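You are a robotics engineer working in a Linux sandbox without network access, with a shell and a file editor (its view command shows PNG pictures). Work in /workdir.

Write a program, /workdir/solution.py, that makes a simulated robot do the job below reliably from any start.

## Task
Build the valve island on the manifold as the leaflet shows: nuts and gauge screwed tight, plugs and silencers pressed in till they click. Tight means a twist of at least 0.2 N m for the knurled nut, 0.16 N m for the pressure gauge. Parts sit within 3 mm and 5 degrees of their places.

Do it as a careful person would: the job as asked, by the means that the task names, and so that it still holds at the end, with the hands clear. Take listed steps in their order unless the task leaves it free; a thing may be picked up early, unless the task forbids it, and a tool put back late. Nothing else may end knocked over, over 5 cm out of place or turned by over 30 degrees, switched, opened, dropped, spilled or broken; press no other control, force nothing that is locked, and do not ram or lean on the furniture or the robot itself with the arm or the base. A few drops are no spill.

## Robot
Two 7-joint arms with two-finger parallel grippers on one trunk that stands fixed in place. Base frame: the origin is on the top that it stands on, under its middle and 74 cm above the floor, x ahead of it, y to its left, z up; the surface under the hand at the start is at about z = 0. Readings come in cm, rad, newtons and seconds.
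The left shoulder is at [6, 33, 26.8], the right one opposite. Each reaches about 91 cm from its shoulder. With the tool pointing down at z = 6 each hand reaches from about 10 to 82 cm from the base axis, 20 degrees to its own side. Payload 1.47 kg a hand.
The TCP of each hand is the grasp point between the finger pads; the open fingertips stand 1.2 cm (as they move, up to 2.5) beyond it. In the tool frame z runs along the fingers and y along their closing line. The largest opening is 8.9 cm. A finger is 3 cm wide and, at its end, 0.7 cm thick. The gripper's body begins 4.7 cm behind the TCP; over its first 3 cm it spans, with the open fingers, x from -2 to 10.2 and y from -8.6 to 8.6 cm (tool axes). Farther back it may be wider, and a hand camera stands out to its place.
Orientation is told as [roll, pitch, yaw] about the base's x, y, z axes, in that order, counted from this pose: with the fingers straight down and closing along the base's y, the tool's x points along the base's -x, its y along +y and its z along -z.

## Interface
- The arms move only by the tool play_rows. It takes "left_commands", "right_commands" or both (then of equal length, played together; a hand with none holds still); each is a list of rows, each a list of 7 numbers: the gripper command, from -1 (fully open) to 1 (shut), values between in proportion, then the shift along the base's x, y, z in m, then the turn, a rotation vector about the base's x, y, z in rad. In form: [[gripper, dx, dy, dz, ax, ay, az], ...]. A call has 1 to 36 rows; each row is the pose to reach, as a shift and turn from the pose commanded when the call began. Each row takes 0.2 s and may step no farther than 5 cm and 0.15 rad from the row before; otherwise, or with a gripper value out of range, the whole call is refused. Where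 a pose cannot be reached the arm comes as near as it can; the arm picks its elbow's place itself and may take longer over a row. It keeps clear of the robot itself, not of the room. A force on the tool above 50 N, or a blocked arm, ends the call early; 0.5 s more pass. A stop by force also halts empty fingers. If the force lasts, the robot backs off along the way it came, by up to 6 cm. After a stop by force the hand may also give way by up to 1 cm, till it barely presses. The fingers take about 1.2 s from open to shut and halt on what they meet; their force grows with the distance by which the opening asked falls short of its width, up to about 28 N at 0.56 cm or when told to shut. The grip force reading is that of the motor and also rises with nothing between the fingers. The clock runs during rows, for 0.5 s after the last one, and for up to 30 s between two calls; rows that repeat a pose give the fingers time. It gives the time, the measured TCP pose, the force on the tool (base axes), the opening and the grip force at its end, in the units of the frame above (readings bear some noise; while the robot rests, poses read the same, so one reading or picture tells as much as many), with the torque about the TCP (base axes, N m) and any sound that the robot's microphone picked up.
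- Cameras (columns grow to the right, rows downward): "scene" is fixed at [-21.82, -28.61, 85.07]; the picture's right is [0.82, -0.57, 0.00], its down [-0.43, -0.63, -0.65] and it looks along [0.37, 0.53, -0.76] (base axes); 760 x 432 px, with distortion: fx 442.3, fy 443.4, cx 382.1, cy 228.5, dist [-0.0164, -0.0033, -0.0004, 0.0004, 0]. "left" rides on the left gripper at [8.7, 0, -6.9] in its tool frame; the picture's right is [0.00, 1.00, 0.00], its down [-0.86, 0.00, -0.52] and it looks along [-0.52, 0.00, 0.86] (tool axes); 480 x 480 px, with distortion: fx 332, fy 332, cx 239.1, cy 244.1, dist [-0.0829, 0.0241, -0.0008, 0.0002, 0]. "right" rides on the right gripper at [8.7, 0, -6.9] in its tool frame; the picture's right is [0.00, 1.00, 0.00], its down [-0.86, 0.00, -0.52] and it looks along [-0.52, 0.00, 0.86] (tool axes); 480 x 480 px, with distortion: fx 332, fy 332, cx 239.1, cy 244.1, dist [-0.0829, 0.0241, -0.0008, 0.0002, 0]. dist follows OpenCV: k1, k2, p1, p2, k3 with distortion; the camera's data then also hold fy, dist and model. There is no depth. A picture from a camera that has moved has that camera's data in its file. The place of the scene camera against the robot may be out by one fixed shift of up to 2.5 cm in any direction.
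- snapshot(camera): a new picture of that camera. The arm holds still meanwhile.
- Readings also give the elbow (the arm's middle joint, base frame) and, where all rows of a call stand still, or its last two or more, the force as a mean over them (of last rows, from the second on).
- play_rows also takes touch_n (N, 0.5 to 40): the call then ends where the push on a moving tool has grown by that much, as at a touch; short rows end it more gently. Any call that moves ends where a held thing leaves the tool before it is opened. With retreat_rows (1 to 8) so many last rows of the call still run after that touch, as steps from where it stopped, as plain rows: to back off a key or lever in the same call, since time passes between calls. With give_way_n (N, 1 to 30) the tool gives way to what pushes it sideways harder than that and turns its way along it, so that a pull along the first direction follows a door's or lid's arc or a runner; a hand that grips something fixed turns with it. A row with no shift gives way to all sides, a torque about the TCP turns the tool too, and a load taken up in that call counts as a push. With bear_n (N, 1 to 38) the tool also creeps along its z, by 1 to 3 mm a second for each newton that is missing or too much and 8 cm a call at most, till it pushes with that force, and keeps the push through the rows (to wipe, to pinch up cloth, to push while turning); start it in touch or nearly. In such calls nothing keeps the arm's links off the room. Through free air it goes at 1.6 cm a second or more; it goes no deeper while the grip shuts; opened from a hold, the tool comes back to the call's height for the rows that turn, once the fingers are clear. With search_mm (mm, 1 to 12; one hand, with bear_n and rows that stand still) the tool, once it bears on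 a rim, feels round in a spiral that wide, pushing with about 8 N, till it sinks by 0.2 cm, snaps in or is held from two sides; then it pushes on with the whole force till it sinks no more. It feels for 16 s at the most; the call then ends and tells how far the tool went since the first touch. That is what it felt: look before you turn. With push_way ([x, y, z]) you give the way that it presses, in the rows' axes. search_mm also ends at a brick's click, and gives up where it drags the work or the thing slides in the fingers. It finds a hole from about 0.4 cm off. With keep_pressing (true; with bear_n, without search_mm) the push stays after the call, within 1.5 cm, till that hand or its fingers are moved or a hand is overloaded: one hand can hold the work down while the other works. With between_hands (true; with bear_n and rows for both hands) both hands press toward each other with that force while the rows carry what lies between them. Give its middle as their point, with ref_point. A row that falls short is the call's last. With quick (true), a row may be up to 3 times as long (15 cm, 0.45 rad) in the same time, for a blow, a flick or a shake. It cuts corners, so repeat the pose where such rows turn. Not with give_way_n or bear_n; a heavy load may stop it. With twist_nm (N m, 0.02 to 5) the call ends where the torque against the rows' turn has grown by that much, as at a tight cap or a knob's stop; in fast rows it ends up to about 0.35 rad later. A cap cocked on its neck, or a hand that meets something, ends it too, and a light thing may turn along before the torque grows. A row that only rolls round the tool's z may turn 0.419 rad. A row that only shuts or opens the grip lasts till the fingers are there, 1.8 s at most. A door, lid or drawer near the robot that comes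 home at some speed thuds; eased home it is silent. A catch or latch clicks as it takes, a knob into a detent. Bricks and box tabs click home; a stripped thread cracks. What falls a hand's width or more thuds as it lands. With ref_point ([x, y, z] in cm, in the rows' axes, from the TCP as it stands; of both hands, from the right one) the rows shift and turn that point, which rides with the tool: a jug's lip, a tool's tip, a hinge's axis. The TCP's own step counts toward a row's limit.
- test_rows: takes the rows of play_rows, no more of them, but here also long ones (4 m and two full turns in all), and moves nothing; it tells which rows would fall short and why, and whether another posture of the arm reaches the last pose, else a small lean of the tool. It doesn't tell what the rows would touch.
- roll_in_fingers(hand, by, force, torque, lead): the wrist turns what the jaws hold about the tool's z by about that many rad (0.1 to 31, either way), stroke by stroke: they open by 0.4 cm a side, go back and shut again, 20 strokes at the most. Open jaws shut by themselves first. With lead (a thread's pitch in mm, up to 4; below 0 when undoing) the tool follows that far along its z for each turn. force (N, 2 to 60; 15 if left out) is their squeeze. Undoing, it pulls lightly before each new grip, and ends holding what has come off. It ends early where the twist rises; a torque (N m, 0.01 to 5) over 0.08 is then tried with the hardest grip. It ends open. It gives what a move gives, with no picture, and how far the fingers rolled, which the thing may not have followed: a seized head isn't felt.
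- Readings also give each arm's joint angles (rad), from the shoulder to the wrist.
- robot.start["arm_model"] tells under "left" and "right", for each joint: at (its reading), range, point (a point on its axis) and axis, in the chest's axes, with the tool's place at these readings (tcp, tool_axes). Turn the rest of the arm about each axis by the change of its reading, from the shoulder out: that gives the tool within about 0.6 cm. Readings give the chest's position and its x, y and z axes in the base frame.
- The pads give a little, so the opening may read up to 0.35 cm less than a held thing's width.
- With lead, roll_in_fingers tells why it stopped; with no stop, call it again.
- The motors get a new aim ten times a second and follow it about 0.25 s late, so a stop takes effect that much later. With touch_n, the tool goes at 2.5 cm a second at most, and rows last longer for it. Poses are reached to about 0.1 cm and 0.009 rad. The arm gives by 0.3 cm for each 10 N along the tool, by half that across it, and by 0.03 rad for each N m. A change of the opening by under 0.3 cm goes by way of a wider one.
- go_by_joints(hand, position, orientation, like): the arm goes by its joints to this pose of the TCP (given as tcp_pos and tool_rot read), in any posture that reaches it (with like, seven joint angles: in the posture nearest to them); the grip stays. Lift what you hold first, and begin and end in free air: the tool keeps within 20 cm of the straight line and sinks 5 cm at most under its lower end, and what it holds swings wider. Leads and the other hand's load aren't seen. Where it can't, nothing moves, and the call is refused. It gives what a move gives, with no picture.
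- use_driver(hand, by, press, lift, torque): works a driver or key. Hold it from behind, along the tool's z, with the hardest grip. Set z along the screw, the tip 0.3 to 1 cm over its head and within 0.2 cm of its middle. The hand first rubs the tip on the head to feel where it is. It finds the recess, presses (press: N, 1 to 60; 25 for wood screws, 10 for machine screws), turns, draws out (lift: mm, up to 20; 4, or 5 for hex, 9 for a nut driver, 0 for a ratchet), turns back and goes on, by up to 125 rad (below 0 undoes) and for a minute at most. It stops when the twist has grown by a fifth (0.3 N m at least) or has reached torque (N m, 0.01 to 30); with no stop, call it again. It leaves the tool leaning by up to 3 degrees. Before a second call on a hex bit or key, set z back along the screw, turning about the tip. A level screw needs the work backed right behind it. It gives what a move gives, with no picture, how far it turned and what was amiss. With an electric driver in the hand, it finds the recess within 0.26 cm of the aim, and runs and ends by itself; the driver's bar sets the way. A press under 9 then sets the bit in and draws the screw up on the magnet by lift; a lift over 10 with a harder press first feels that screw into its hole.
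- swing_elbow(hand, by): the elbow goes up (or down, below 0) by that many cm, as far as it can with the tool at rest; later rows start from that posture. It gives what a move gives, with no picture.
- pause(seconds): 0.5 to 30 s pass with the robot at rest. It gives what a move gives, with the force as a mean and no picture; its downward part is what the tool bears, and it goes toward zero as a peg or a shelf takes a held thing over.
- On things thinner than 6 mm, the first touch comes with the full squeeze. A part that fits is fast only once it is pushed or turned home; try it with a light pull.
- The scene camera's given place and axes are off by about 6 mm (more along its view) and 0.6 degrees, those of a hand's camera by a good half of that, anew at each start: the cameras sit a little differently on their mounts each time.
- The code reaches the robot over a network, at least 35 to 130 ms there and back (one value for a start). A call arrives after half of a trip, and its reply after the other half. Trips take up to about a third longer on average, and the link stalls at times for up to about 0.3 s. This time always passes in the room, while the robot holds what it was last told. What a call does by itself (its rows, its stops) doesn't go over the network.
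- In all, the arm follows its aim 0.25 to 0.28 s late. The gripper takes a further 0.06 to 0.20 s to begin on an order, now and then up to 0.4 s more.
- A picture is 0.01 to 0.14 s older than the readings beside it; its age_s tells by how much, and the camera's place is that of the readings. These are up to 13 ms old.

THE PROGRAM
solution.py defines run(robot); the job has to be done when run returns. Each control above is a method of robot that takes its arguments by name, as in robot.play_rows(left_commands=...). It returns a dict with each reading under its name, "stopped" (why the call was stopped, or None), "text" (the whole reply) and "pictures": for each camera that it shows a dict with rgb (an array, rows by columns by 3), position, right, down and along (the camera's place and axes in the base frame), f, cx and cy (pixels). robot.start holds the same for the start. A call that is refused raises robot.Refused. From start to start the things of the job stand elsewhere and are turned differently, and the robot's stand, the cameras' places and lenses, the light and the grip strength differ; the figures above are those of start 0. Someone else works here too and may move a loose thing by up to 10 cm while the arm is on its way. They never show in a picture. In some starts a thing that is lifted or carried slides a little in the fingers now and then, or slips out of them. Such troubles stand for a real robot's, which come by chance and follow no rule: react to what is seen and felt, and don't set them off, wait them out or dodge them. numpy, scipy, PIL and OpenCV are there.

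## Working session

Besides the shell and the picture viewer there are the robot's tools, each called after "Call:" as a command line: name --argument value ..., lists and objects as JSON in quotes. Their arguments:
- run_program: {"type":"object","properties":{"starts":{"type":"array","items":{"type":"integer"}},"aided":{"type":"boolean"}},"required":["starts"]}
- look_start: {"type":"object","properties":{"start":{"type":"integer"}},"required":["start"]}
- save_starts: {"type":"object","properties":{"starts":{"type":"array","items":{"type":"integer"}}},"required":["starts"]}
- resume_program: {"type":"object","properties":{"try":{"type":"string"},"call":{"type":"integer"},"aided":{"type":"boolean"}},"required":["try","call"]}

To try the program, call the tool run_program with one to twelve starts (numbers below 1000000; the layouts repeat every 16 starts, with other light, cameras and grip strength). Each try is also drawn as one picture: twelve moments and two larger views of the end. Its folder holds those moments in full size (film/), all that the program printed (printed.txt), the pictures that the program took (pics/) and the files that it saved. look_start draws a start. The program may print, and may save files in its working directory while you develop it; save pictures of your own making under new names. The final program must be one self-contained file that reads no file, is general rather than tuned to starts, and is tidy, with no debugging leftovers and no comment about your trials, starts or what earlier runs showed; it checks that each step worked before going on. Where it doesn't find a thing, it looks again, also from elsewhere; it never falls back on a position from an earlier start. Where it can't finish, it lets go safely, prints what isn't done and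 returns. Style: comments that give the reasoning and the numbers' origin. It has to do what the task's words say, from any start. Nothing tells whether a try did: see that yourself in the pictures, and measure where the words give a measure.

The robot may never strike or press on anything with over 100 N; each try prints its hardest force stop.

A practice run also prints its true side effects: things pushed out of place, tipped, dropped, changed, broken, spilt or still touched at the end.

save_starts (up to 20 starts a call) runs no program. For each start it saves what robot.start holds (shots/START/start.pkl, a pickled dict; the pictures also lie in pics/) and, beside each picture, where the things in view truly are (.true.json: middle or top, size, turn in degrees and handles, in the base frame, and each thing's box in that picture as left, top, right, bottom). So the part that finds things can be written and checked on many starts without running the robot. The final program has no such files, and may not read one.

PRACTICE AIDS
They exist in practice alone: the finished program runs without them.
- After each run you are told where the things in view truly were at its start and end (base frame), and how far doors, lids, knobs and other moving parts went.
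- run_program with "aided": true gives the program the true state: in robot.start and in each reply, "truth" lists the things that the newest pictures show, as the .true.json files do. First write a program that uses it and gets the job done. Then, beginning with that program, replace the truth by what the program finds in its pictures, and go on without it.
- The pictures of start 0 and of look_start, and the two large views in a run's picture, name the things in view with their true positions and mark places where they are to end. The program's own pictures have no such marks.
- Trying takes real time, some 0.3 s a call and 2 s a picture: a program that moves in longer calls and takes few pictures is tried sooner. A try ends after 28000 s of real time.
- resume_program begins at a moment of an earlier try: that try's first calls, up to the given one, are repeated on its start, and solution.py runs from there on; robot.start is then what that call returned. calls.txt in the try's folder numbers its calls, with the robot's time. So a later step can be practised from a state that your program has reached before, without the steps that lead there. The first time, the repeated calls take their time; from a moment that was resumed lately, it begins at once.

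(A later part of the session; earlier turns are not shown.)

```bash
cd /workdir && cp solution.py dev/final_B.py && sed -n 1,560p solution.py
```

```text
"""Builds the valve island that the leaflet shows: on each of the manifold's four stations a
valve, a coil, a knurled nut and a plug, and then the two silencers and the gauge.

1. Survey. The hand cameras picture the table. The manifold's pattern of ports gives its pose and
   calibrates the cameras. The other things are told by their colours and placed by their edges.
2. Fetching. For each seat in turn, a hand, a grasp and a posture are chosen that serve both where
   the part lies and at its seat. The part is pictured again from just above, since it may have
   been moved. One that lies the wrong way up, or that only the wrong hand reaches, is first set
   down in the open.
3. Fitting, by feel. Valves and coils slide down their stud, plugs and silencers are pushed till
   they click, and nuts and gauge are turned till the wrist reads more twist than the task asks.
4. Checking. The opening tells whether a part is still held, a picture whether it has slid in the
   fingers, and another picture or the fingertips whether it sits in its place. After a trouble,
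   the next step is chosen afresh from how things then stand.

Where the numbers come from: the robot's limits and delays are from its description. Sizes and
colours are measured off close, calibrated pictures, and the seats' heights and forces by touch.
Costs only rank the choices. A threshold lies between what a right and a wrong outcome read.
"""
import collections
import contextlib
import functools
import itertools
import math
import operator
import re

import cv2
import numpy as np
from scipy import ndimage
from scipy.optimize import least_squares
from scipy.sparse import csgraph
from scipy.spatial import cKDTree
from scipy.spatial.transform import Rotation

rating = operator.itemgetter(0)  # of a tuple that begins with its score or cost


class Trouble(Exception):
    """A step did not work out. Whoever catches this looks again and tries another way."""


# --------------------------------------------------------------------------------------
# Poses are 4 x 4 matrices, lengths are in cm and angles in rad.
# --------------------------------------------------------------------------------------
X, Y, Z = np.eye(3)
FINGERS_DOWN = np.diag([-1.0, 1.0, -1.0, 1.0])  # the tool at roll = pitch = yaw = 0


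def turn(axis, angle):
    """Pose (or a stack of them) that turns about a unit axis through the origin."""
    angle = np.asarray(angle, float)[..., None, None]
    x, y, z = axis
    k = np.array([[0, -z, y, 0], [z, 0, -x, 0], [-y, x, 0, 0], [0, 0, 0, 0]], float)
    return np.eye(4) + np.sin(angle) * k + (1 - np.cos(angle)) * (k @ k)


def shift(vector):
    """Pose (or a stack of them) that shifts by a vector."""
    vector = np.asarray(vector, float)
    pose = np.tile(np.eye(4), vector.shape[:-1] + (1, 1))
    pose[..., :3, 3] = vector
    return pose


def turn_by(rotation_vector):
    angle = np.linalg.norm(rotation_vector)
    return turn(np.asarray(rotation_vector) / angle, angle) if angle > 1e-12 else np.eye(4)


def turn_about(point, rotation_vector):
    return shift(point) @ turn_by(rotation_vector) @ shift(-np.asarray(point, float))


def flat(x, y, z=0.0, yaw=0.0):
    """Pose of something that stands upright."""
    return shift((x, y, z)) @ turn(Z, yaw)


def frame(x_axis, y_axis, z_axis, origin=(0, 0, 0)):
    pose = shift(origin)
    pose[:3, :3] = np.column_stack([x_axis, y_axis, z_axis])
    return pose


def pointing(z_axis, origin=(0, 0, 0)):
    """Some pose whose z axis lies along the given direction."""
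    z_axis = unit(z_axis)
    x_axis = unit(np.cross(Y if abs(z_axis[1]) < 0.9 else X, z_axis))
    return frame(x_axis, np.cross(z_axis, x_axis), z_axis, origin)


def inverse(pose):
    return np.linalg.inv(pose)


def apply(pose, points):
    """Points (n x 3, or one) taken through a pose or through each of a stack of poses."""
    points = np.asarray(points, float)
    if points.ndim == 1:
        return pose[..., :3, :3] @ points + pose[..., :3, 3]
    return points @ np.swapaxes(pose[..., :3, :3], -1, -2) + pose[..., None, :3, 3]


def unit(vector):
    vector = np.asarray(vector, float)
    return vector / np.maximum(np.linalg.norm(vector, axis=-1, keepdims=True), 1e-12)


def wrap(angle):
    return (angle + math.pi) % (2 * math.pi) - math.pi


def yaw_of(pose):
    return math.atan2(pose[1, 0], pose[0, 0])


def tilt_of(pose):
    """Angle between a pose's z axis and the vertical."""
    return np.arccos(np.clip(pose[..., 2, 2], -1, 1))


def lean_of(tool):
    """Angle between the fingers and straight down."""
    return math.pi - tilt_of(tool)


def difference(goal, pose):
    """Shift and rotation vector (base axes) that take a pose to the goal."""
    spin = Rotation.from_matrix(goal[..., :3, :3] @ np.swapaxes(pose[..., :3, :3], -1, -2))
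    return goal[..., :3, 3] - pose[..., :3, 3], spin.as_rotvec()


def moved(pose, by=(0, 0, 0), spin=(0, 0, 0)):
    """The pose shifted, and turned about its own origin, both in base axes."""
    return shift(by) @ turn_about(pose[:3, 3], spin) @ pose


def tool_pose(position, roll=0.0, pitch=0.0, yaw=0.0):
    """Pose of the tool from its position and orientation as the robot tells them."""
    return shift(position) @ turn(Z, yaw) @ turn(Y, pitch) @ turn(X, roll) @ FINGERS_DOWN


def angles_of(tool):
    """The tool's roll, pitch and yaw, as the robot takes them."""
    yaw = yaw_of(tool @ FINGERS_DOWN)
    rest = turn(Z, -yaw) @ tool @ FINGERS_DOWN
    return [math.atan2(-rest[1, 2], rest[1, 1]), math.atan2(-rest[2, 0], rest[0, 0]), yaw]


class Solid:
    """Something to keep clear of: a box or an upright cylinder, and the gap that it is owed."""

    def __init__(self, pose, half, gap, cylinder=False):
        self.pose, self.half, self.gap, self.cylinder = pose, np.array(half, float), gap, cylinder
        self.to_own = inverse(pose)
        extent = np.abs(pose[:3, :3]) @ self.half + gap
        self.low, self.high = pose[:3, 3] - extent, pose[:3, 3] + extent

    @classmethod
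    def between(cls, low, high, gap, pose=np.eye(4), cylinder=False):
        low, high = np.array(low, float), np.array(high, float)
        return cls(pose @ shift((low + high) / 2), (high - low) / 2, gap, cylinder)

    @classmethod
    def capsule(cls, a, b, radius):
        a, b = np.array(a, float), np.array(b, float)
        return cls(pointing(b - a, (a + b) / 2), (0, 0, np.linalg.norm(b - a) / 2), radius)

    def distance(self, points):
        """How far the points are outside the solid and its gap; below 0 within."""
        own = np.abs(self.to_own[:3, :3] @ points.reshape(-1, 3).T + self.to_own[:3, 3:])
        beyond = own - self.half[:, None]
        if self.cylinder:
            beyond = np.array([np.sqrt(own[0] ** 2 + own[1] ** 2) - self.half[0], beyond[2]])
        outside = np.sqrt((np.maximum(beyond, 0) ** 2).sum(0))
        return (outside + np.minimum(beyond.max(0), 0) - self.gap).reshape(points.shape[:-1])


AMPLE = 3.0  # more clearance than this makes no difference to a choice


def clearance(centres, radii, solids):
    """Least distance from each of n sets of balls (n x m x 3) to the solids, AMPLE at most."""
    least = np.full(len(centres), AMPLE)
    if not len(centres):
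        return least
    # Only those sets, and those of their balls, whose bounding boxes come near a solid count.
    lows = np.array([solid.low for solid in solids])[..., None]
    highs = np.array([solid.high for solid in solids])[..., None]
    by_axis = np.ascontiguousarray(centres.transpose(2, 0, 1))
    near_balls, near_sets = (
        ((by_axis.max(axis) + reach > lows) & (by_axis.min(axis) - reach < highs)).all(1)
        for axis, reach in ((1, radii + AMPLE), (2, radii.max() + AMPLE)))
    for i in np.flatnonzero(near_balls.any(1) & near_sets.any(1)):
        sets, balls = near_sets[i], near_balls[i]
        distances = solids[i].distance(centres[sets][:, balls]) - radii[balls]
        least[sets] = np.minimum(least[sets], distances.min(1))
    return least


def balls_along(a, b, radius):
    """Rows [x, y, z, radius] of balls that fill a capsule to within a seventh of its radius."""
    count = math.ceil(np.linalg.norm(np.subtract(b, a)) / radius) + 1
    return np.column_stack([np.linspace(a, b, count), np.full(count, radius)])


def moved_balls(pose, balls):
    return np.column_stack([apply(pose, balls[:, :3]), balls[:, 3]])


# --------------------------------------------------------------------------------------
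# The robot's shape and kinematics. Sizes not given with the task are measured off pictures.
# --------------------------------------------------------------------------------------
FULL_OPENING = 8.9

# Capsules round the right arm's links with all joints at 0, from the arm's foot:
# (joints before the link, one end, other end, radius). The left arm is its mirror image.
LINKS = (
    (0, (0, 0, 0), (0, 0, 15), 5.2), (1, (0, 0, 15), (0, 0, 26.7), 5.0),
    (2, (0, 0, 26.7), (0, 7.5, 26.7), 5.0), (2, (0, 7.5, 26.7), (0, 7.5, 38), 5.0),
    (2, (0, 7.5, 38), (0, 0, 38), 5.0), (2, (0, 0, 38), (0, 0, 45), 4.8),
    (3, (0, 0, 45), (0, 0, 50), 4.6), (3, (0, 0, 50), (5.25, 0, 56), 4.6),
    (4, (5.25, 0, 56), (5.25, -7.5, 56), 4.6), (4, (5.25, -7.5, 56), (-2.5, -7.5, 63), 4.6),
    (4, (-2.5, -7.5, 63), (-2.5, 0, 63), 4.6), (4, (-2.5, 0, 63), (-2.5, 0, 74), 4.6),
    (5, (-2.5, 0, 74), (-2.5, -6, 82), 3.8), (5, (-2.5, -6, 82), (-2.5, -6, 90.3), 3.8),
    (6, (-2.5, -6, 90.3), (-2.5, 2, 90.3), 4.5), (6, (-2.5, 1, 90.3), (-10.1, 0, 90), 4.5),
    (6, (-10.1, 0, 88.5), (-10.1, 0, 97), 4.5), (7, (-10.1, 0, 97), (-10.1, 0, 102), 4.2),
)
ROBOT_GAP = 1.2  # the robot itself stops about 1 cm short of its own body

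# Foot, neck, bracket and pole of the mast between the arms, and the arms' foot plates and cables.
FIXED_BODY = [
    Solid.between((-5, -5, 0), (5, 5, 4), 0.9, cylinder=True),
    Solid.between((-3.6, -3.6, 4), (3.6, 3.6, 8.5), 0.9, cylinder=True),
    Solid.between((-11, -2.8, 8.4), (7.4, 2.8, 10.7), 0.5),
    Solid.capsule((-0.3, 0, 10.6), (-21, 0, 80), 1.7 + ROBOT_GAP),
] + [solid for y in (-33, 33) for solid in (
    Solid.between((-0.4, y - 6.4, 0), (12.4, y + 6.4, 1.0), 0.6, cylinder=True),
    Solid.between((-5, y - 3, 0), (2, y + 3, 5), ROBOT_GAP))]
# The arms' columns stay where they are, whatever the joints do.
COLUMNS = [Solid(shift((x, y, top / 2)), (radius, radius, top / 2), 1.05, cylinder=True)
           for x, radius, top in ((7.7, 5.9, 8.1), (7.1, 4.8, 26.7)) for y in (-33, 33)]
# What the robot itself keeps a hand away from, as though its fingers stood wide open.
GUARDED = COLUMNS + FIXED_BODY[:2]

MAST_BALLS = np.vstack([
    balls_along((0, 0, 1), (0, 0, 3), 5.0), balls_along((0, 0, 4), (0, 0, 8), 3.8),
    balls_along((-10, 0, 9.5), (5, 0, 9.5), 3.3), balls_along((-0.3, 0, 10.6), (-21, 0, 80), 2.4)])
FOOT_BALLS = np.array([(6 + 4.6 * math.cos(a), y + 4.6 * math.sin(a), 0.5, 2.0)
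                       for a in np.arange(16) * math.pi / 8 for y in (-33, 33)]
                      + [(x, y, 3, 3.0) for x in (-3, 0) for y in (-33, 33)])


def fingertip(opening):
    """How far the fingertips stand beyond the TCP: they swing on 5.5 cm links."""
    return math.sqrt(5.5 ** 2 - (opening / 2 - 0.82) ** 2) - 2.98


@functools.lru_cache(maxsize=None)
def hand_balls(opening):
    """Balls that fill the gripper and its camera, in the tool's frame."""
    tip, pad = fingertip(opening), opening / 2
    hinge = (0, min(pad + 4.4, 7.9), tip - 7.1)
    finger = np.vstack([
        balls_along((-1.15, pad + 0.35, tip - 0.35), (1.15, pad + 0.35, tip - 0.35), 0.38),
        *(balls_along((x, pad + 0.35, tip - 0.8), (x, pad + 0.35, tip - 3.6), 0.42)
          for x in (-1.15, 1.15)),
        balls_along((0, pad + 0.7, tip - 1.5), (0, pad + 0.9, tip - 4.2), 0.85),
        balls_along((0, pad + 1.6, tip - 4.9), hinge, 0.85),
        balls_along(hinge, (0, 4, -8.5), 1.0),
        [(0, 2.6, -7.4, 2.7), (0, 1.5, -10.5, 3.8), (0, 1.5, -14, 3.8), (-4, 1, -9.9, 2.0)]])
    middle = [(0, 0, -7.4, 2.7), (8.9, 0, -8.2, 2.2), (6, 0, -10.3, 1.5), (0, 5, -16.5, 1.6)]
    return np.vstack([finger, finger * (1, -1, 1, 1), middle])


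# A few large balls round the same gripper do for keeping it off the robot's own arms.
HAND_HULL = np.array([(0, 0, -1, 3.5), (0, 4.5, -5.5, 3.2), (0, -4.5, -5.5, 3.2), (0, 0, -10, 5.4),
                      (8.9, 0, -8.2, 3.2)])

# Ways of holding the arm, in order of preference: (third joint, wrist turned over). With the
# third joint at 0 the arm lies in one upright plane, which takes the least room.
POSTURES = ((0.0, False), (0.6, False), (-0.6, False), (0.5, True), (-0.5, True),
            (1.0, False), (-1.0, False), (1.0, True), (-1.0, True))


def cramp(joints):
    """Cost of an arm folded so tightly, or leaning so far back, that the robot may refuse it."""
    return 12 * np.maximum(joints[..., 3] - 2.97, 0) + 8 * np.maximum(-1.0 - joints[..., 1], 0)


class Kinematics:
    """One arm's joints and links, for whole stacks of poses at a time."""

    def __init__(self, start, name):
        model = start["arm_model"][name]
        chest = frame(*start["chest axes"], start["chest position"])
        self.limits = np.array(model["range"]) + (0.06, -0.06)  # leaves room for small corrections
        self.points = apply(chest, model["point"])
        self.axes = unit(np.array(model["axis"]) @ chest[:3, :3].T)
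        tool = chest @ frame(*model["tool_axes"], model["tcp"])
        tool[:3, :3] = Rotation.from_matrix(tool[:3, :3]).as_matrix()

        # The model is given at the present readings: turn it back to all joints at 0.
        back = self.links(-np.array([model["at"]]))[:, 0]
        self.axes = np.array([pose[:3, :3] @ axis for pose, axis in zip(back, self.axes)])
        self.points = np.array([apply(pose, point) for pose, point in zip(back, self.points)])
        self.tool = back[7] @ tool
        self.foot = self.points[0] * (1, 1, 0)
        self.side = np.sign(self.foot[1])
        mirror = (1, -self.side, 1)
        self.capsules = [(link, self.foot + np.multiply(a, mirror),
                          self.foot + np.multiply(b, mirror), radius)
                         for link, a, b, radius in LINKS]
        balls = [(link, ball) for link, a, b, radius in self.capsules
                 for ball in balls_along(a, b, radius)]
        balls += [(8, (*apply(self.tool, ball[:3]), ball[3])) for ball in HAND_HULL]
        self.ball_link = np.array([link for link, _ in balls])
        self.ball = np.array([ball for _, ball in balls])

    def links(self, joints):
        """For n sets of joint angles, how each of the 8 links has moved (8 x n x 4 x 4)."""
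        poses = [np.tile(np.eye(4), (len(joints), 1, 1))]
        for point, axis, angle in zip(self.points, self.axes, joints.T):
            own = turn(axis, angle)
            own[:, :3, 3] = point - own[:, :3, :3] @ point
            poses.append(poses[-1] @ own)
        return np.array(poses)

    def forward(self, joints):
        return self.links(np.atleast_2d(joints))[7] @ self.tool

    def solve(self, goals, posture=POSTURES[0], seed=None):
        """Joint angles for a stack of tool poses, by damped Newton steps; and which are valid."""
        third, turned_over = posture
        if seed is None:  # begin with the elbow up, the arm toward the wrist and the tool rolled in
            wrist = apply(goals, (0, 0, -24)) - self.foot
            joints = np.tile([0, -0.2, third, 2.2, 0, 1.1, 0], (len(goals), 1))
            joints[:, 0] = np.arctan2(wrist[:, 1], wrist[:, 0]) * self.axes[0, 2] - third
            if turned_over:
                joints[:, 4:6] = (math.copysign(2.7, -third), -1.0)
            own = inverse(self.forward(joints)) @ goals
            joints[:, 6] = np.arctan2(own[:, 1, 0] - own[:, 0, 1], own[:, 0, 0] + own[:, 1, 1])
            joints[:, 6] *= np.sign(self.axes[6] @ self.tool[:3, 2])
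        else:
            joints = np.array(np.broadcast_to(seed, (len(goals), 7)))
        free = [0, 1, 3, 4, 5, 6]
        lever = 20.0  # cm per rad, to weigh turns against shifts
        unsolved = np.arange(len(goals))
        for _ in range(25):
            links = self.links(joints[unsolved])
            tools = links[7] @ self.tool
            by, spin = difference(goals[unsolved], tools)
            error = np.hstack([by, lever * spin])
            axes = np.stack([links[i][:, :3, :3] @ self.axes[i] for i in free], 1)
            points = np.stack([apply(links[i], self.points[i]) for i in free], 1)
            rates = np.dstack([np.cross(axes, tools[:, None, :3, 3] - points), lever * axes])
            step = np.linalg.solve(rates @ rates.transpose(0, 2, 1) + 0.3 * np.eye(6),
                                   rates @ error[..., None])[..., 0]
            step *= np.minimum(1, 0.5 / np.maximum(np.abs(step).max(1, keepdims=True), 1e-9))
            joints[np.ix_(unsolved, free)] += step
            unsolved = unsolved[np.abs(error).max(1) > 0.005]
            if not len(unsolved):
                break
        middle = self.limits.mean(1)
        joints = middle + wrap(joints - middle)
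        valid = ((joints > self.limits[:, 0]) & (joints < self.limits[:, 1])).all(1)
        valid &= joints[:, 3] > 0.75  # the elbow is straight at 0.4 and goes soft and slow near it
        valid &= joints[:, 1] > -1.45  # go_by_joints won't lay the upper arm flat on its back
        valid[unsolved] = False
        return joints, valid

    def centres(self, joints):
        """Where the balls that fill the links are, for n sets of joint angles (n x m x 3)."""
        links = self.links(joints)
        return np.concatenate([apply(links[min(link, 7)], self.ball[self.ball_link == link, :3])
                               for link in range(9)], 1)

    def clearance(self, joints, solids):
        """Least distance of the links from the solids, and of the wrist and hand from the arm."""
        centres = self.centres(joints)
        radii, link = self.ball[:, 3], self.ball_link
        moving = (link >= 2) & (link <= 7)
        least = clearance(centres[:, moving], radii[moving], solids)
        for inner, outer in ((link <= 2, link >= 6), ((link == 3) | (link == 4), link == 8)):
            apart = np.linalg.norm(centres[:, inner, None] - centres[:, None, outer], axis=-1)
            apart -= radii[inner, None] + radii[outer] + 0.3
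            least = np.minimum(least, apart.min((1, 2)))
        return least

    def solids(self, joints):
        """The arm at these joint angles, as the other arm has to see it."""
        links = self.links(np.array([joints]))[:, 0]
        solids = [Solid.capsule(apply(links[link], a), apply(links[link], b), radius + ROBOT_GAP)
                  for link, a, b, radius in self.capsules]
        return solids + [Solid(links[7] @ self.tool @ shift(ball[:3]), (0, 0, 0), ball[3] + 2.5)
                         for ball in HAND_HULL]


# --------------------------------------------------------------------------------------
# Pictures
# --------------------------------------------------------------------------------------
# Logarithms of red, green and blue to lightness, yellowness and greenness.
OPPONENTS = np.array([[1 / 3, 1, -0.5], [1 / 3, 0, 1], [1 / 3, -1, -0.5]], np.float32)

# The corners of a solid that just encloses the ball of radius 1.
BALL = 1.13 * unit([corner for corner in itertools.product((-1, 0, 1), repeat=3) if any(corner)])


def camera_pose(data):
    pose = frame(data["right"], data["down"], data["along"], data["position"])
    pose[:3, :3] = Rotation.from_matrix(pose[:3, :3]).as_matrix()
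    return pose


def sample(image, pixels):
    """An image's values between its pixels."""
    pixels = np.asarray(pixels, np.float32)
    rows = pixels if pixels.ndim == 3 else pixels.reshape(1, -1, 2)
    values = cv2.remap(image, rows, None, cv2.INTER_LINEAR, borderMode=cv2.BORDER_REPLICATE)
    return values.reshape(pixels.shape[:-1] + image.shape[2:])


class Picture:
    """A hand camera's picture, its pose and lens, and the pixels that the robot leaves clear."""

    def __init__(self, data, tool, mount):
        self.rgb, self.tool, self.pose = data["rgb"], tool, tool @ mount
        self.focal = np.array([data["f"], data.get("fy", data["f"])])
        self.centre = np.array([data["cx"], data["cy"]])
        self.distortion = np.array(data.get("dist", np.zeros(5)), float)
        self.clear = np.zeros(self.rgb.shape[:2], np.uint8)
        self.clear[2:-30, 2:-2] = 1  # the gripper's body shows in the last rows
        self.hidden = None
        # In logarithms a contrast is the same in light and in shade; the 20 keeps grain down.
        self.tones = np.log(self.rgb.astype(np.float32) + 20)

    @property
    def eye(self):
        return self.pose[:3, 3]

    def project(self, points):
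        """Pixels of points in the base frame; far outside the picture for those behind it."""
        own = (np.asarray(points) - self.eye) @ self.pose[:3, :3]
        depth = np.maximum(own[..., 2], 1e-3)
        x, y = own[..., 0] / depth, own[..., 1] / depth
        r2 = np.minimum(x * x + y * y, 2.0)  # the lens formula folds back beyond the picture
        k1, k2, p1, p2, k3 = self.distortion
        radial = 1 + r2 * (k1 + r2 * (k2 + r2 * k3))
        bent = np.stack([x * radial + 2 * p1 * x * y + p2 * (r2 + 2 * x * x),
                         y * radial + 2 * p2 * x * y + p1 * (r2 + 2 * y * y)], -1)
        return np.clip(self.centre + self.focal * bent, -2e4, 2e4)

    def on_level(self, pixels, height):
        """Where the rays through these pixels meet a level plane."""
        pixels = np.asarray(pixels, float)
        lens = np.array([[self.focal[0], 0, self.centre[0]], [0, self.focal[1], self.centre[1]],
                         [0, 0, 1]])
        straight = cv2.undistortPoints(pixels.reshape(-1, 1, 2), lens, self.distortion)[:, 0]
        rays = np.column_stack([straight, np.ones(len(straight))]) @ self.pose[:3, :3].T
        points = self.eye + rays * ((height - self.eye[2]) / np.minimum(rays[:, 2:], -1e-3))
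        return points.reshape(pixels.shape[:-1] + (3,))

    def ground(self):
        """For each fourth pixel, the point of the table's plane that it looks at."""
        height, width = self.clear.shape
        pixels = np.dstack(np.meshgrid(np.arange(2, width, 4), np.arange(2, height, 4)))
        return self.on_level(pixels, 0)

    def level_view(self, low, high, height, step):
        """Pixels that show a grid (x down, y across) on a level plane, and the grid's points."""
        x, y = np.meshgrid(*(np.arange(a, b, step) for a, b in zip(low, high)), indexing="ij")
        points = np.stack([x, y, np.full_like(x, height)], -1).astype(np.float32)
        return self.project(points), points

    def shows(self, pixels):
        return sample(self.clear, pixels) > 0

    def scale_at(self, point):
        """Pixels to the cm at a point."""
        return self.focal[0] / max((point - self.eye) @ self.pose[:3, 2], 1.0)

    @property
    def pixel_size(self):
        """Cm to the pixel at the picture's middle, at the height of the parts."""
        return 1 / self.scale_at(self.on_level(self.centre, 2.0))

    def hide(self, balls):
        """Marks the pixels behind some balls (rows of x, y, z and radius) as not clear."""
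        self.hidden = balls
        corners = balls[:, None, :3] + balls[:, None, 3:] * BALL
        depths = (corners - self.eye) @ self.pose[:3, 2]
        for outline, depth in zip(self.project(corners), depths):
            if (depth > 1.0).sum() > 13:
                hull = cv2.convexHull(np.round(outline[depth > 1.0]).astype(np.int32))
                cv2.fillConvexPoly(self.clear, hull, 0)

    def balance(self, expected, last):
        """Takes all colours relative to the table's nearby, which rids them of the camera's
        cast and exposure and of broad shadows, and rates them as each material.

        `expected` tells what each pixel should show. Returns the table's colour; where too
        little of it shows, that is the `last` one of this camera.
        """
        colours = cv2.GaussianBlur(self.tones, (0, 0), 0.7) @ OPPONENTS
        on_table, on_plate = ((expected == MATERIAL[name]) & (self.clear > 0)
                              for name in ("table", "plate"))
        table = last
        if on_table.mean() > 0.04 or last is None:
            # The table is the yellowest of the broad surfaces: close in on it from that side.
            chosen = colours[on_table if on_table.any() else ~on_table][::16]
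            table = chosen[np.argsort(chosen[:, 1])[int(0.7 * len(chosen))]]
            for _ in range(4):
                table = np.median(chosen[np.abs(chosen - table)[:, 1] < 0.07], 0)
        self.colours = colours - local_colour(colours, on_table, table)
        self.costs = np.dstack([material_cost(self.colours, name).astype(np.float16)
                                for name in MATERIALS])
        self.costs[..., MATERIAL["table"]] = ground_cost(self.colours)
        if on_plate.sum() > 400:  # a nut is often only a little lighter than the plate next to it
            plate = local_colour(colours, on_plate, np.median(colours[on_plate], 0))
            self.costs[..., MATERIAL["plate"]] = ground_cost(colours - plate)
        return table


# --------------------------------------------------------------------------------------
# Colours, measured on the things' faces as they turn toward and away from the light
# --------------------------------------------------------------------------------------
# Lightness, yellowness and greenness of each material against the table: (mean, spread).
MATERIALS = {
    "table": ((0.0, 0.0, 0.0), (0.10, 0.018, 0.012)),
    "paper": ((0.2, -0.13, -0.04), (0.22, 0.035, 0.02)),
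    "plate": ((-0.4, -0.28, -0.03), (0.2, 0.04, 0.02)),
    "metal": ((0.22, -0.185, -0.033), (0.3, 0.06, 0.028)),
    "steel": ((-0.6, -0.23, -0.03), (0.28, 0.045, 0.018)),
    "white": ((0.22, -0.138, -0.03), (0.28, 0.028, 0.02)),
    "label": ((-0.25, -0.08, -0.005), (0.28, 0.04, 0.013)),
    "grey": ((-0.08, -0.16, -0.02), (0.33, 0.055, 0.017)),
    "black": ((-0.58, -0.15, -0.037), (0.28, 0.065, 0.018)),
    "hole": ((-1.0, -0.2, -0.07), (0.24, 0.3, 0.05)),
    "gold": ((-0.15, 0.56, 0.155), (0.32, 0.18, 0.07)),
    "brass": ((-0.3, 0.16, 0.04), (0.42, 0.14, 0.04)),
    "blue": ((-0.35, -0.82, -0.02), (0.3, 0.29, 0.045)),
    "navy": ((-0.5, -0.36, -0.06), (0.25, 0.18, 0.025)),
    "orange": ((0.0, 0.5, -0.02), (0.18, 0.3, 0.055)),
}
SHADE = ((-0.35, -0.015, 0.0), (0.25, 0.025, 0.015))  # darkens a surface but hardly tints it
# Glossy parts and labels turn pale where they face a lamp, and a nut's rim mirrors the table.
GLARE = {"gold": ((0.3, 0.15, 0.02), (0.15, 0.15, 0.05)),
         "label": ((0.25, -0.17, -0.035), (0.15, 0.03, 0.015)),
         "black": ((0.0, -0.17, -0.04), (0.2, 0.04, 0.015)),
         "steel": ((-0.3, -0.045, -0.005), (0.15, 0.03, 0.01))}
# In any light a hole is darker than the face round it and a label lighter, by 0.25 or more.
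STANDS_OUT = {"hole": -1, "label": 1}
MATERIAL = {name: index for index, name in enumerate(MATERIALS)}
UNKNOWN = len(MATERIALS)


def colour_cost(colours, mean, spread):
    """Minus the log likelihood of each colour, with long tails."""
    off = (colours - np.float32(mean)) / np.float32(spread)
```

```bash
cd /workdir && diff dev/final_A.py solution.py
```

```text
746a747
> PIN_ROW = (-8.1, -2.7, 2.7, 8.1)
1131a1133,1134
>         # Larger kinds score with a part's shadow too, so each kind has its best guesses tried.
>         ranks = collections.defaultdict(itertools.count)
1133,1134c1136,1138
<                  for score, kind, pose in guesses[:12]
<                  if score > 0.6 * kind.contrast * guesses[0][0]]
---
>                  for rank, (score, kind, pose) in enumerate(guesses)
>                  if (next(ranks[kind]) < 4 or rank < 12)
>                  and score > 0.6 * kind.contrast * guesses[0][0]]
1238,1241c1242,1247
<         if self.plate is not None:  # pins stand 0.6 cm out of it
<             top = PLATE_TOP + 0.55
<             solids.append(Solid.between((-9.5, -10.5, 0), (9.5, 10.5, top), 0.12, self.plate))
<         if self.manifold is not None:  # its body, its feet and its studs
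---
>         if self.plate is not None:  # its body, and its pins and screws for either way round
>             pose = self.plate @ shift(PLATE_TOP * Z)
>             solids += [Solid.between((-9.5, -10.5, -PLATE_TOP), (9.5, 10.5, 0), 0.12, pose)]
>             solids += [Solid(pose @ shift(y * Y), (0.75, 0.25, 0.6), 0.12) for y in PIN_ROW]
>             solids += [Solid(pose @ shift(y * Y), (3.4, 0.4, 0.4), 0.12) for y in (-9.7, 9.7)]
>         if self.manifold is not None:  # its body, its feet, their screws and its studs
1244c1250,1251
<                        Solid.between((-1.9, -20.4, 0), (1.9, 20, 1.1), 0.15, pose)]
---
>                        Solid.between((-1.9, -20.4, 0), (1.9, 20, 0.6), 0.15, pose),
>                        Solid.between((-0.45, -19.8, 0), (0.45, 19.4, 1.1), 0.15, pose)]
1321,1322c1328,1329
<         surplus = [part for part in self.parts
<                    if not part.fitted and counts[part.kind] > part.kind.count]
---
>         surplus = [part for part in self.parts if counts[part.kind] > part.kind.count
>                    and not part.fitted and part.sharpness < SHARP]
2201,2203c2208,2211
<     turns = itertools.product(range(4), np.arange(-3, 4) * 0.26)
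<     for group, (quarter, lean) in enumerate(turns):
<         tool = tool_pose((0, 0, 0), 0, lean, quarter * math.pi / 2) @ shift(-fingertip(0.0) * Z)
---
>     tips = balls[:, 2] > fingertip(0.0) - 2.5
>     turns = itertools.product(np.arange(8) * math.pi / 4, np.arange(-5, 6) * 0.26)
>     for group, (yaw, lean) in enumerate(turns):
>         tool = tool_pose((0, 0, 0), 0, lean, yaw) @ shift(-fingertip(0.0) * Z)
2206,2211c2214,2223
<         for height, aside in itertools.product((0.5, 0.4 * top), (0, 0.7, -0.7)):
<             lift = height - lows.min()
<             back = corners[:, 0].min() - 0.7 - fronts[lows + lift < top].max()
<             # A finger's broad back keeps a part straighter than its edge does.
<             cost = abs(aside) + height + 2 * (1 - quarter % 2)
<             yield shift((back, aside, lift)) @ tool, cost, group
---
>         for height, aside in itertools.product((0.4, 0.4 * top, top - 0.6), (0, 0.7, -0.7)):
>             lift = height - lows[tips].min()
>             first = np.argmax(np.where(lows + lift < top, fronts, -np.inf))
>             overhang = fronts[first] - fronts[tips & (lows + lift < height + 0.3)].max()
>             # The fingertips are to do the pushing. Under 40 degrees or less they would wedge.
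>             if tips[first] and overhang < 1.2 * (top - height):
>                 back = corners[:, 0].min() - 0.7 - fronts[first]
>                 # A finger's broad back keeps a part straighter than its edge does.
>                 cost = abs(aside) + height + 2 * abs(math.cos(yaw))
>                 yield shift((back, aside, lift)) @ tool, cost, group
2217,2218c2229,2232
<     solids, corners = cell.room.solids([part]), apply(part.pose, part.kind.shape.corners)
<     standing = [solid for solid in solids + COLUMNS if solid.high[2] > part.middle[2]]
---
>     room, outline = cell.room, apply(part.pose, part.kind.shape.points[::3])
>     solids, level = room.solids([part]), outline[:, 2].min()
>     standing = [solid for solid in solids + COLUMNS if solid.high[2] > level + 0.4]
>     # It may go along or across itself, or along an edge that it lies against.
2219a2234,2242
>     bearings = [*math.atan2(*lengthwise[::-1]) + np.arange(4) * math.pi / 2,
>                 *yaw_of(room.manifold) + np.arange(16) * math.pi / 8]
>     pushes = []
>     for length, bearing in itertools.product((8, 5, 3), bearings):
>         here = flat(*part.middle[:2], level, bearing)
>         track = outline + np.arange(length)[:, None, None] * here[:3, 0]
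>         free = clearance(track, np.zeros(len(outline)), standing)
>         if free.min() > min(free[0], 0) - 0.1 and room.on_table(track[-1], 4).all():
>             pushes.append((2 * (AMPLE - free[-1]) + 8 - length, length, here))
2221,2232c2244,2253
<     for length, eighth in itertools.product((8, 4), range(8)):
<         here = flat(*part.middle[:2], corners[:, 2].min(),
<                     math.atan2(*lengthwise[::-1]) + eighth * math.pi / 4)
<         ahead = here[:3, 0]
<         track = corners + np.arange(length)[:, None, None] * ahead
<         room = clearance(track, np.zeros(len(corners)), standing)
<         cost = AMPLE - room[-1] + 2 * (8 - length)
<         if (cost < best.cost and room.min() > min(room[0], 0) - 0.1
<                 and cell.room.on_table(part.middle + length * ahead, 6)):
<             tools, costs, groups = zip(*pushers(apply(inverse(here), corners)))
<             grasps = Grasps(tools, [nothing] * len(tools), np.add(costs, cost), groups)
<             sites = [Site(shift(way * ahead)[None] @ here, 3.5, 4.0, margins=(0.0,))
---
>     fingers = hand_balls(0.0)[hand_balls(0.0)[:, 2] > -2]
>     for cost, length, here in sorted(pushes, key=rating):
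>         if cost + 5 < best.cost:  # the hand's own cost at three sites is hardly ever less than 5
>             tools, costs, groups = zip(*pushers(apply(inverse(here), outline)))
>             centres = apply(here @ np.array(tools), fingers[:, :3])
>             slack = np.min([clearance(centres + way * here[:3, 0], fingers[:, 3], standing)
>                             for way in range(length)], 0)  # a corner may jut in between the sites
>             costs = np.where(slack > 0, np.add(costs, cost), np.inf)
>             grasps = Grasps(tools, [nothing] * len(tools), costs, groups)
>             sites = [Site((here @ shift(way * X))[None], 3.5, 4.0, margins=(0.0,))
2234,2235c2255
<             best = min(best, plan_grasp(cell.hands, part.kind, grasps, sites, solids),
<                        key=lambda plan: plan.cost)
---
>             best = min(best, plan_grasp(cell.hands, part.kind, grasps, sites, solids), key=rating)
2240c2260
<     """Pushes a part as planned, till something holds it up at the latest."""
---
>     """Pushes a part as planned. If something holds it up, the next push is to go another way."""
2247c2267,2268
<         hand.line(end.way[0], step=0.5, touch_n=8)
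---
>         if hand.line(end.way[0], step=0.5, touch_n=8):
>             hand.shunned.append(begin.joints)
2518a2540,2558
> def same_grasp(plan, part, solids):
>     """The plan's grasp for a part that has since been seen better. The gaps that the solids keep
>     round them, 0.12 cm or more, make up for a little less clearance."""
>     access, site = plan.accesses[0], pick_site(part)
>     site.places = min(site.places, key=lambda place: np.linalg.norm(place - access.place))[None]
>     grasps = Grasps([inverse(access.place) @ access.way[0]], [plan.faces], [0], [0], leeway=-0.05)
>     return plan_grasp([plan.hand], part.kind, grasps, [site], solids)
> 
> 
> def begins_here(plan):
>     """Whether a plan's hand is only a short, straight step from where the plan begins."""
>     if plan is NO_PLAN:
>         return False
>     hand, access = plan.hand, plan.accesses[0]
>     by, spin = difference(access.way[-1], hand.aim)
>     return (np.linalg.norm(by) < 2.5 and np.linalg.norm(spin) < 0.3
>             and np.abs(access.joints - hand.joints).max() < 0.5)
> 
> 
2526a2567
>         self.visits = []  # where the parts lay that were gone for since one was taken or pushed
2734c2775
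<         """Goes for the part that is easiest to bring to a seat, and takes it if it is as seen."""
---
>         """One step toward taking the part that is easiest to bring to a seat."""
2745,2750c2786,2798
<         if not direct or plan is NO_PLAN:
<             blurred = [part for part in parts if part.sharpness < SHARP]
<             if blurred:
<                 return self.look_closely(blurred[0])
<         if plan is NO_PLAN:
<             return self.push_out(part)
---
>         blurred = [part for part in parts
>                    if part.sharpness < SHARP and (plan is NO_PLAN or not direct)]
>         part = blurred[0] if blurred else part
>         # Taking a part needs three steps at the most. One that five have failed on doesn't lie as
>         # it seems to, and may lean on something.
>         baffling = sum(np.linalg.norm(point - part.middle) < 2 for point in self.visits) >= 5
>         self.visits.append(part.middle)
>         if baffling or plan is NO_PLAN and not blurred:
>             self.push_out(part)
>         elif blurred:
>             self.look_closely(part)
>         else:
>             self.go_for(part, seat, plan)
2751a2800,2801
>     def go_for(self, part, seat, plan):
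>         """Travels to a part, and takes it if it lies as it was seen."""
2760,2774c2810,2824
<         plan, _ = self.plan([hand], part, seat)
<         if plan is not NO_PLAN:
<             # A plan that begins elsewhere is left to the next step, which travels and looks anew.
<             access = plan.accesses[0]
<             by, spin = difference(access.way[-1], hand.aim)
<             if (np.linalg.norm(by) < 2.5 and np.linalg.norm(spin) < 0.3
<                     and np.abs(access.joints - hand.joints).max() < 0.5):
<                 hand.grip(access.opening)
<                 hand.line(access.way[-1])
<                 try:
<                     take(hand, part, plan)
<                 except Trouble:
<                     if part in self.room.parts:  # it may have been moved at the last moment
<                         self.look_at(part.middle, 30, [part])
<                     raise
---
>         # By now the best plan may begin elsewhere, where the part would show a little differently
>         # again. So the grasp that the hand has come for is kept if it still serves. If it doesn't,
>         # the next step travels and looks anew.
>         plans = self.plan([hand], part, seat)[0], same_grasp(plan, part, self.room.solids([part]))
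>         plan = next(filter(begins_here, plans), None)
>         if plan is not None:
>             hand.grip(plan.accesses[0].opening)
>             hand.line(plan.accesses[0].way[-1])
>             try:
>                 take(hand, part, plan)
>             except Trouble:
>                 if part in self.room.parts:  # it may have been moved at the last moment
>                     self.look_at(part.middle, 30, [part])
>                 raise
>             self.visits.clear()
2777a2828
>         self.visits.clear()
```

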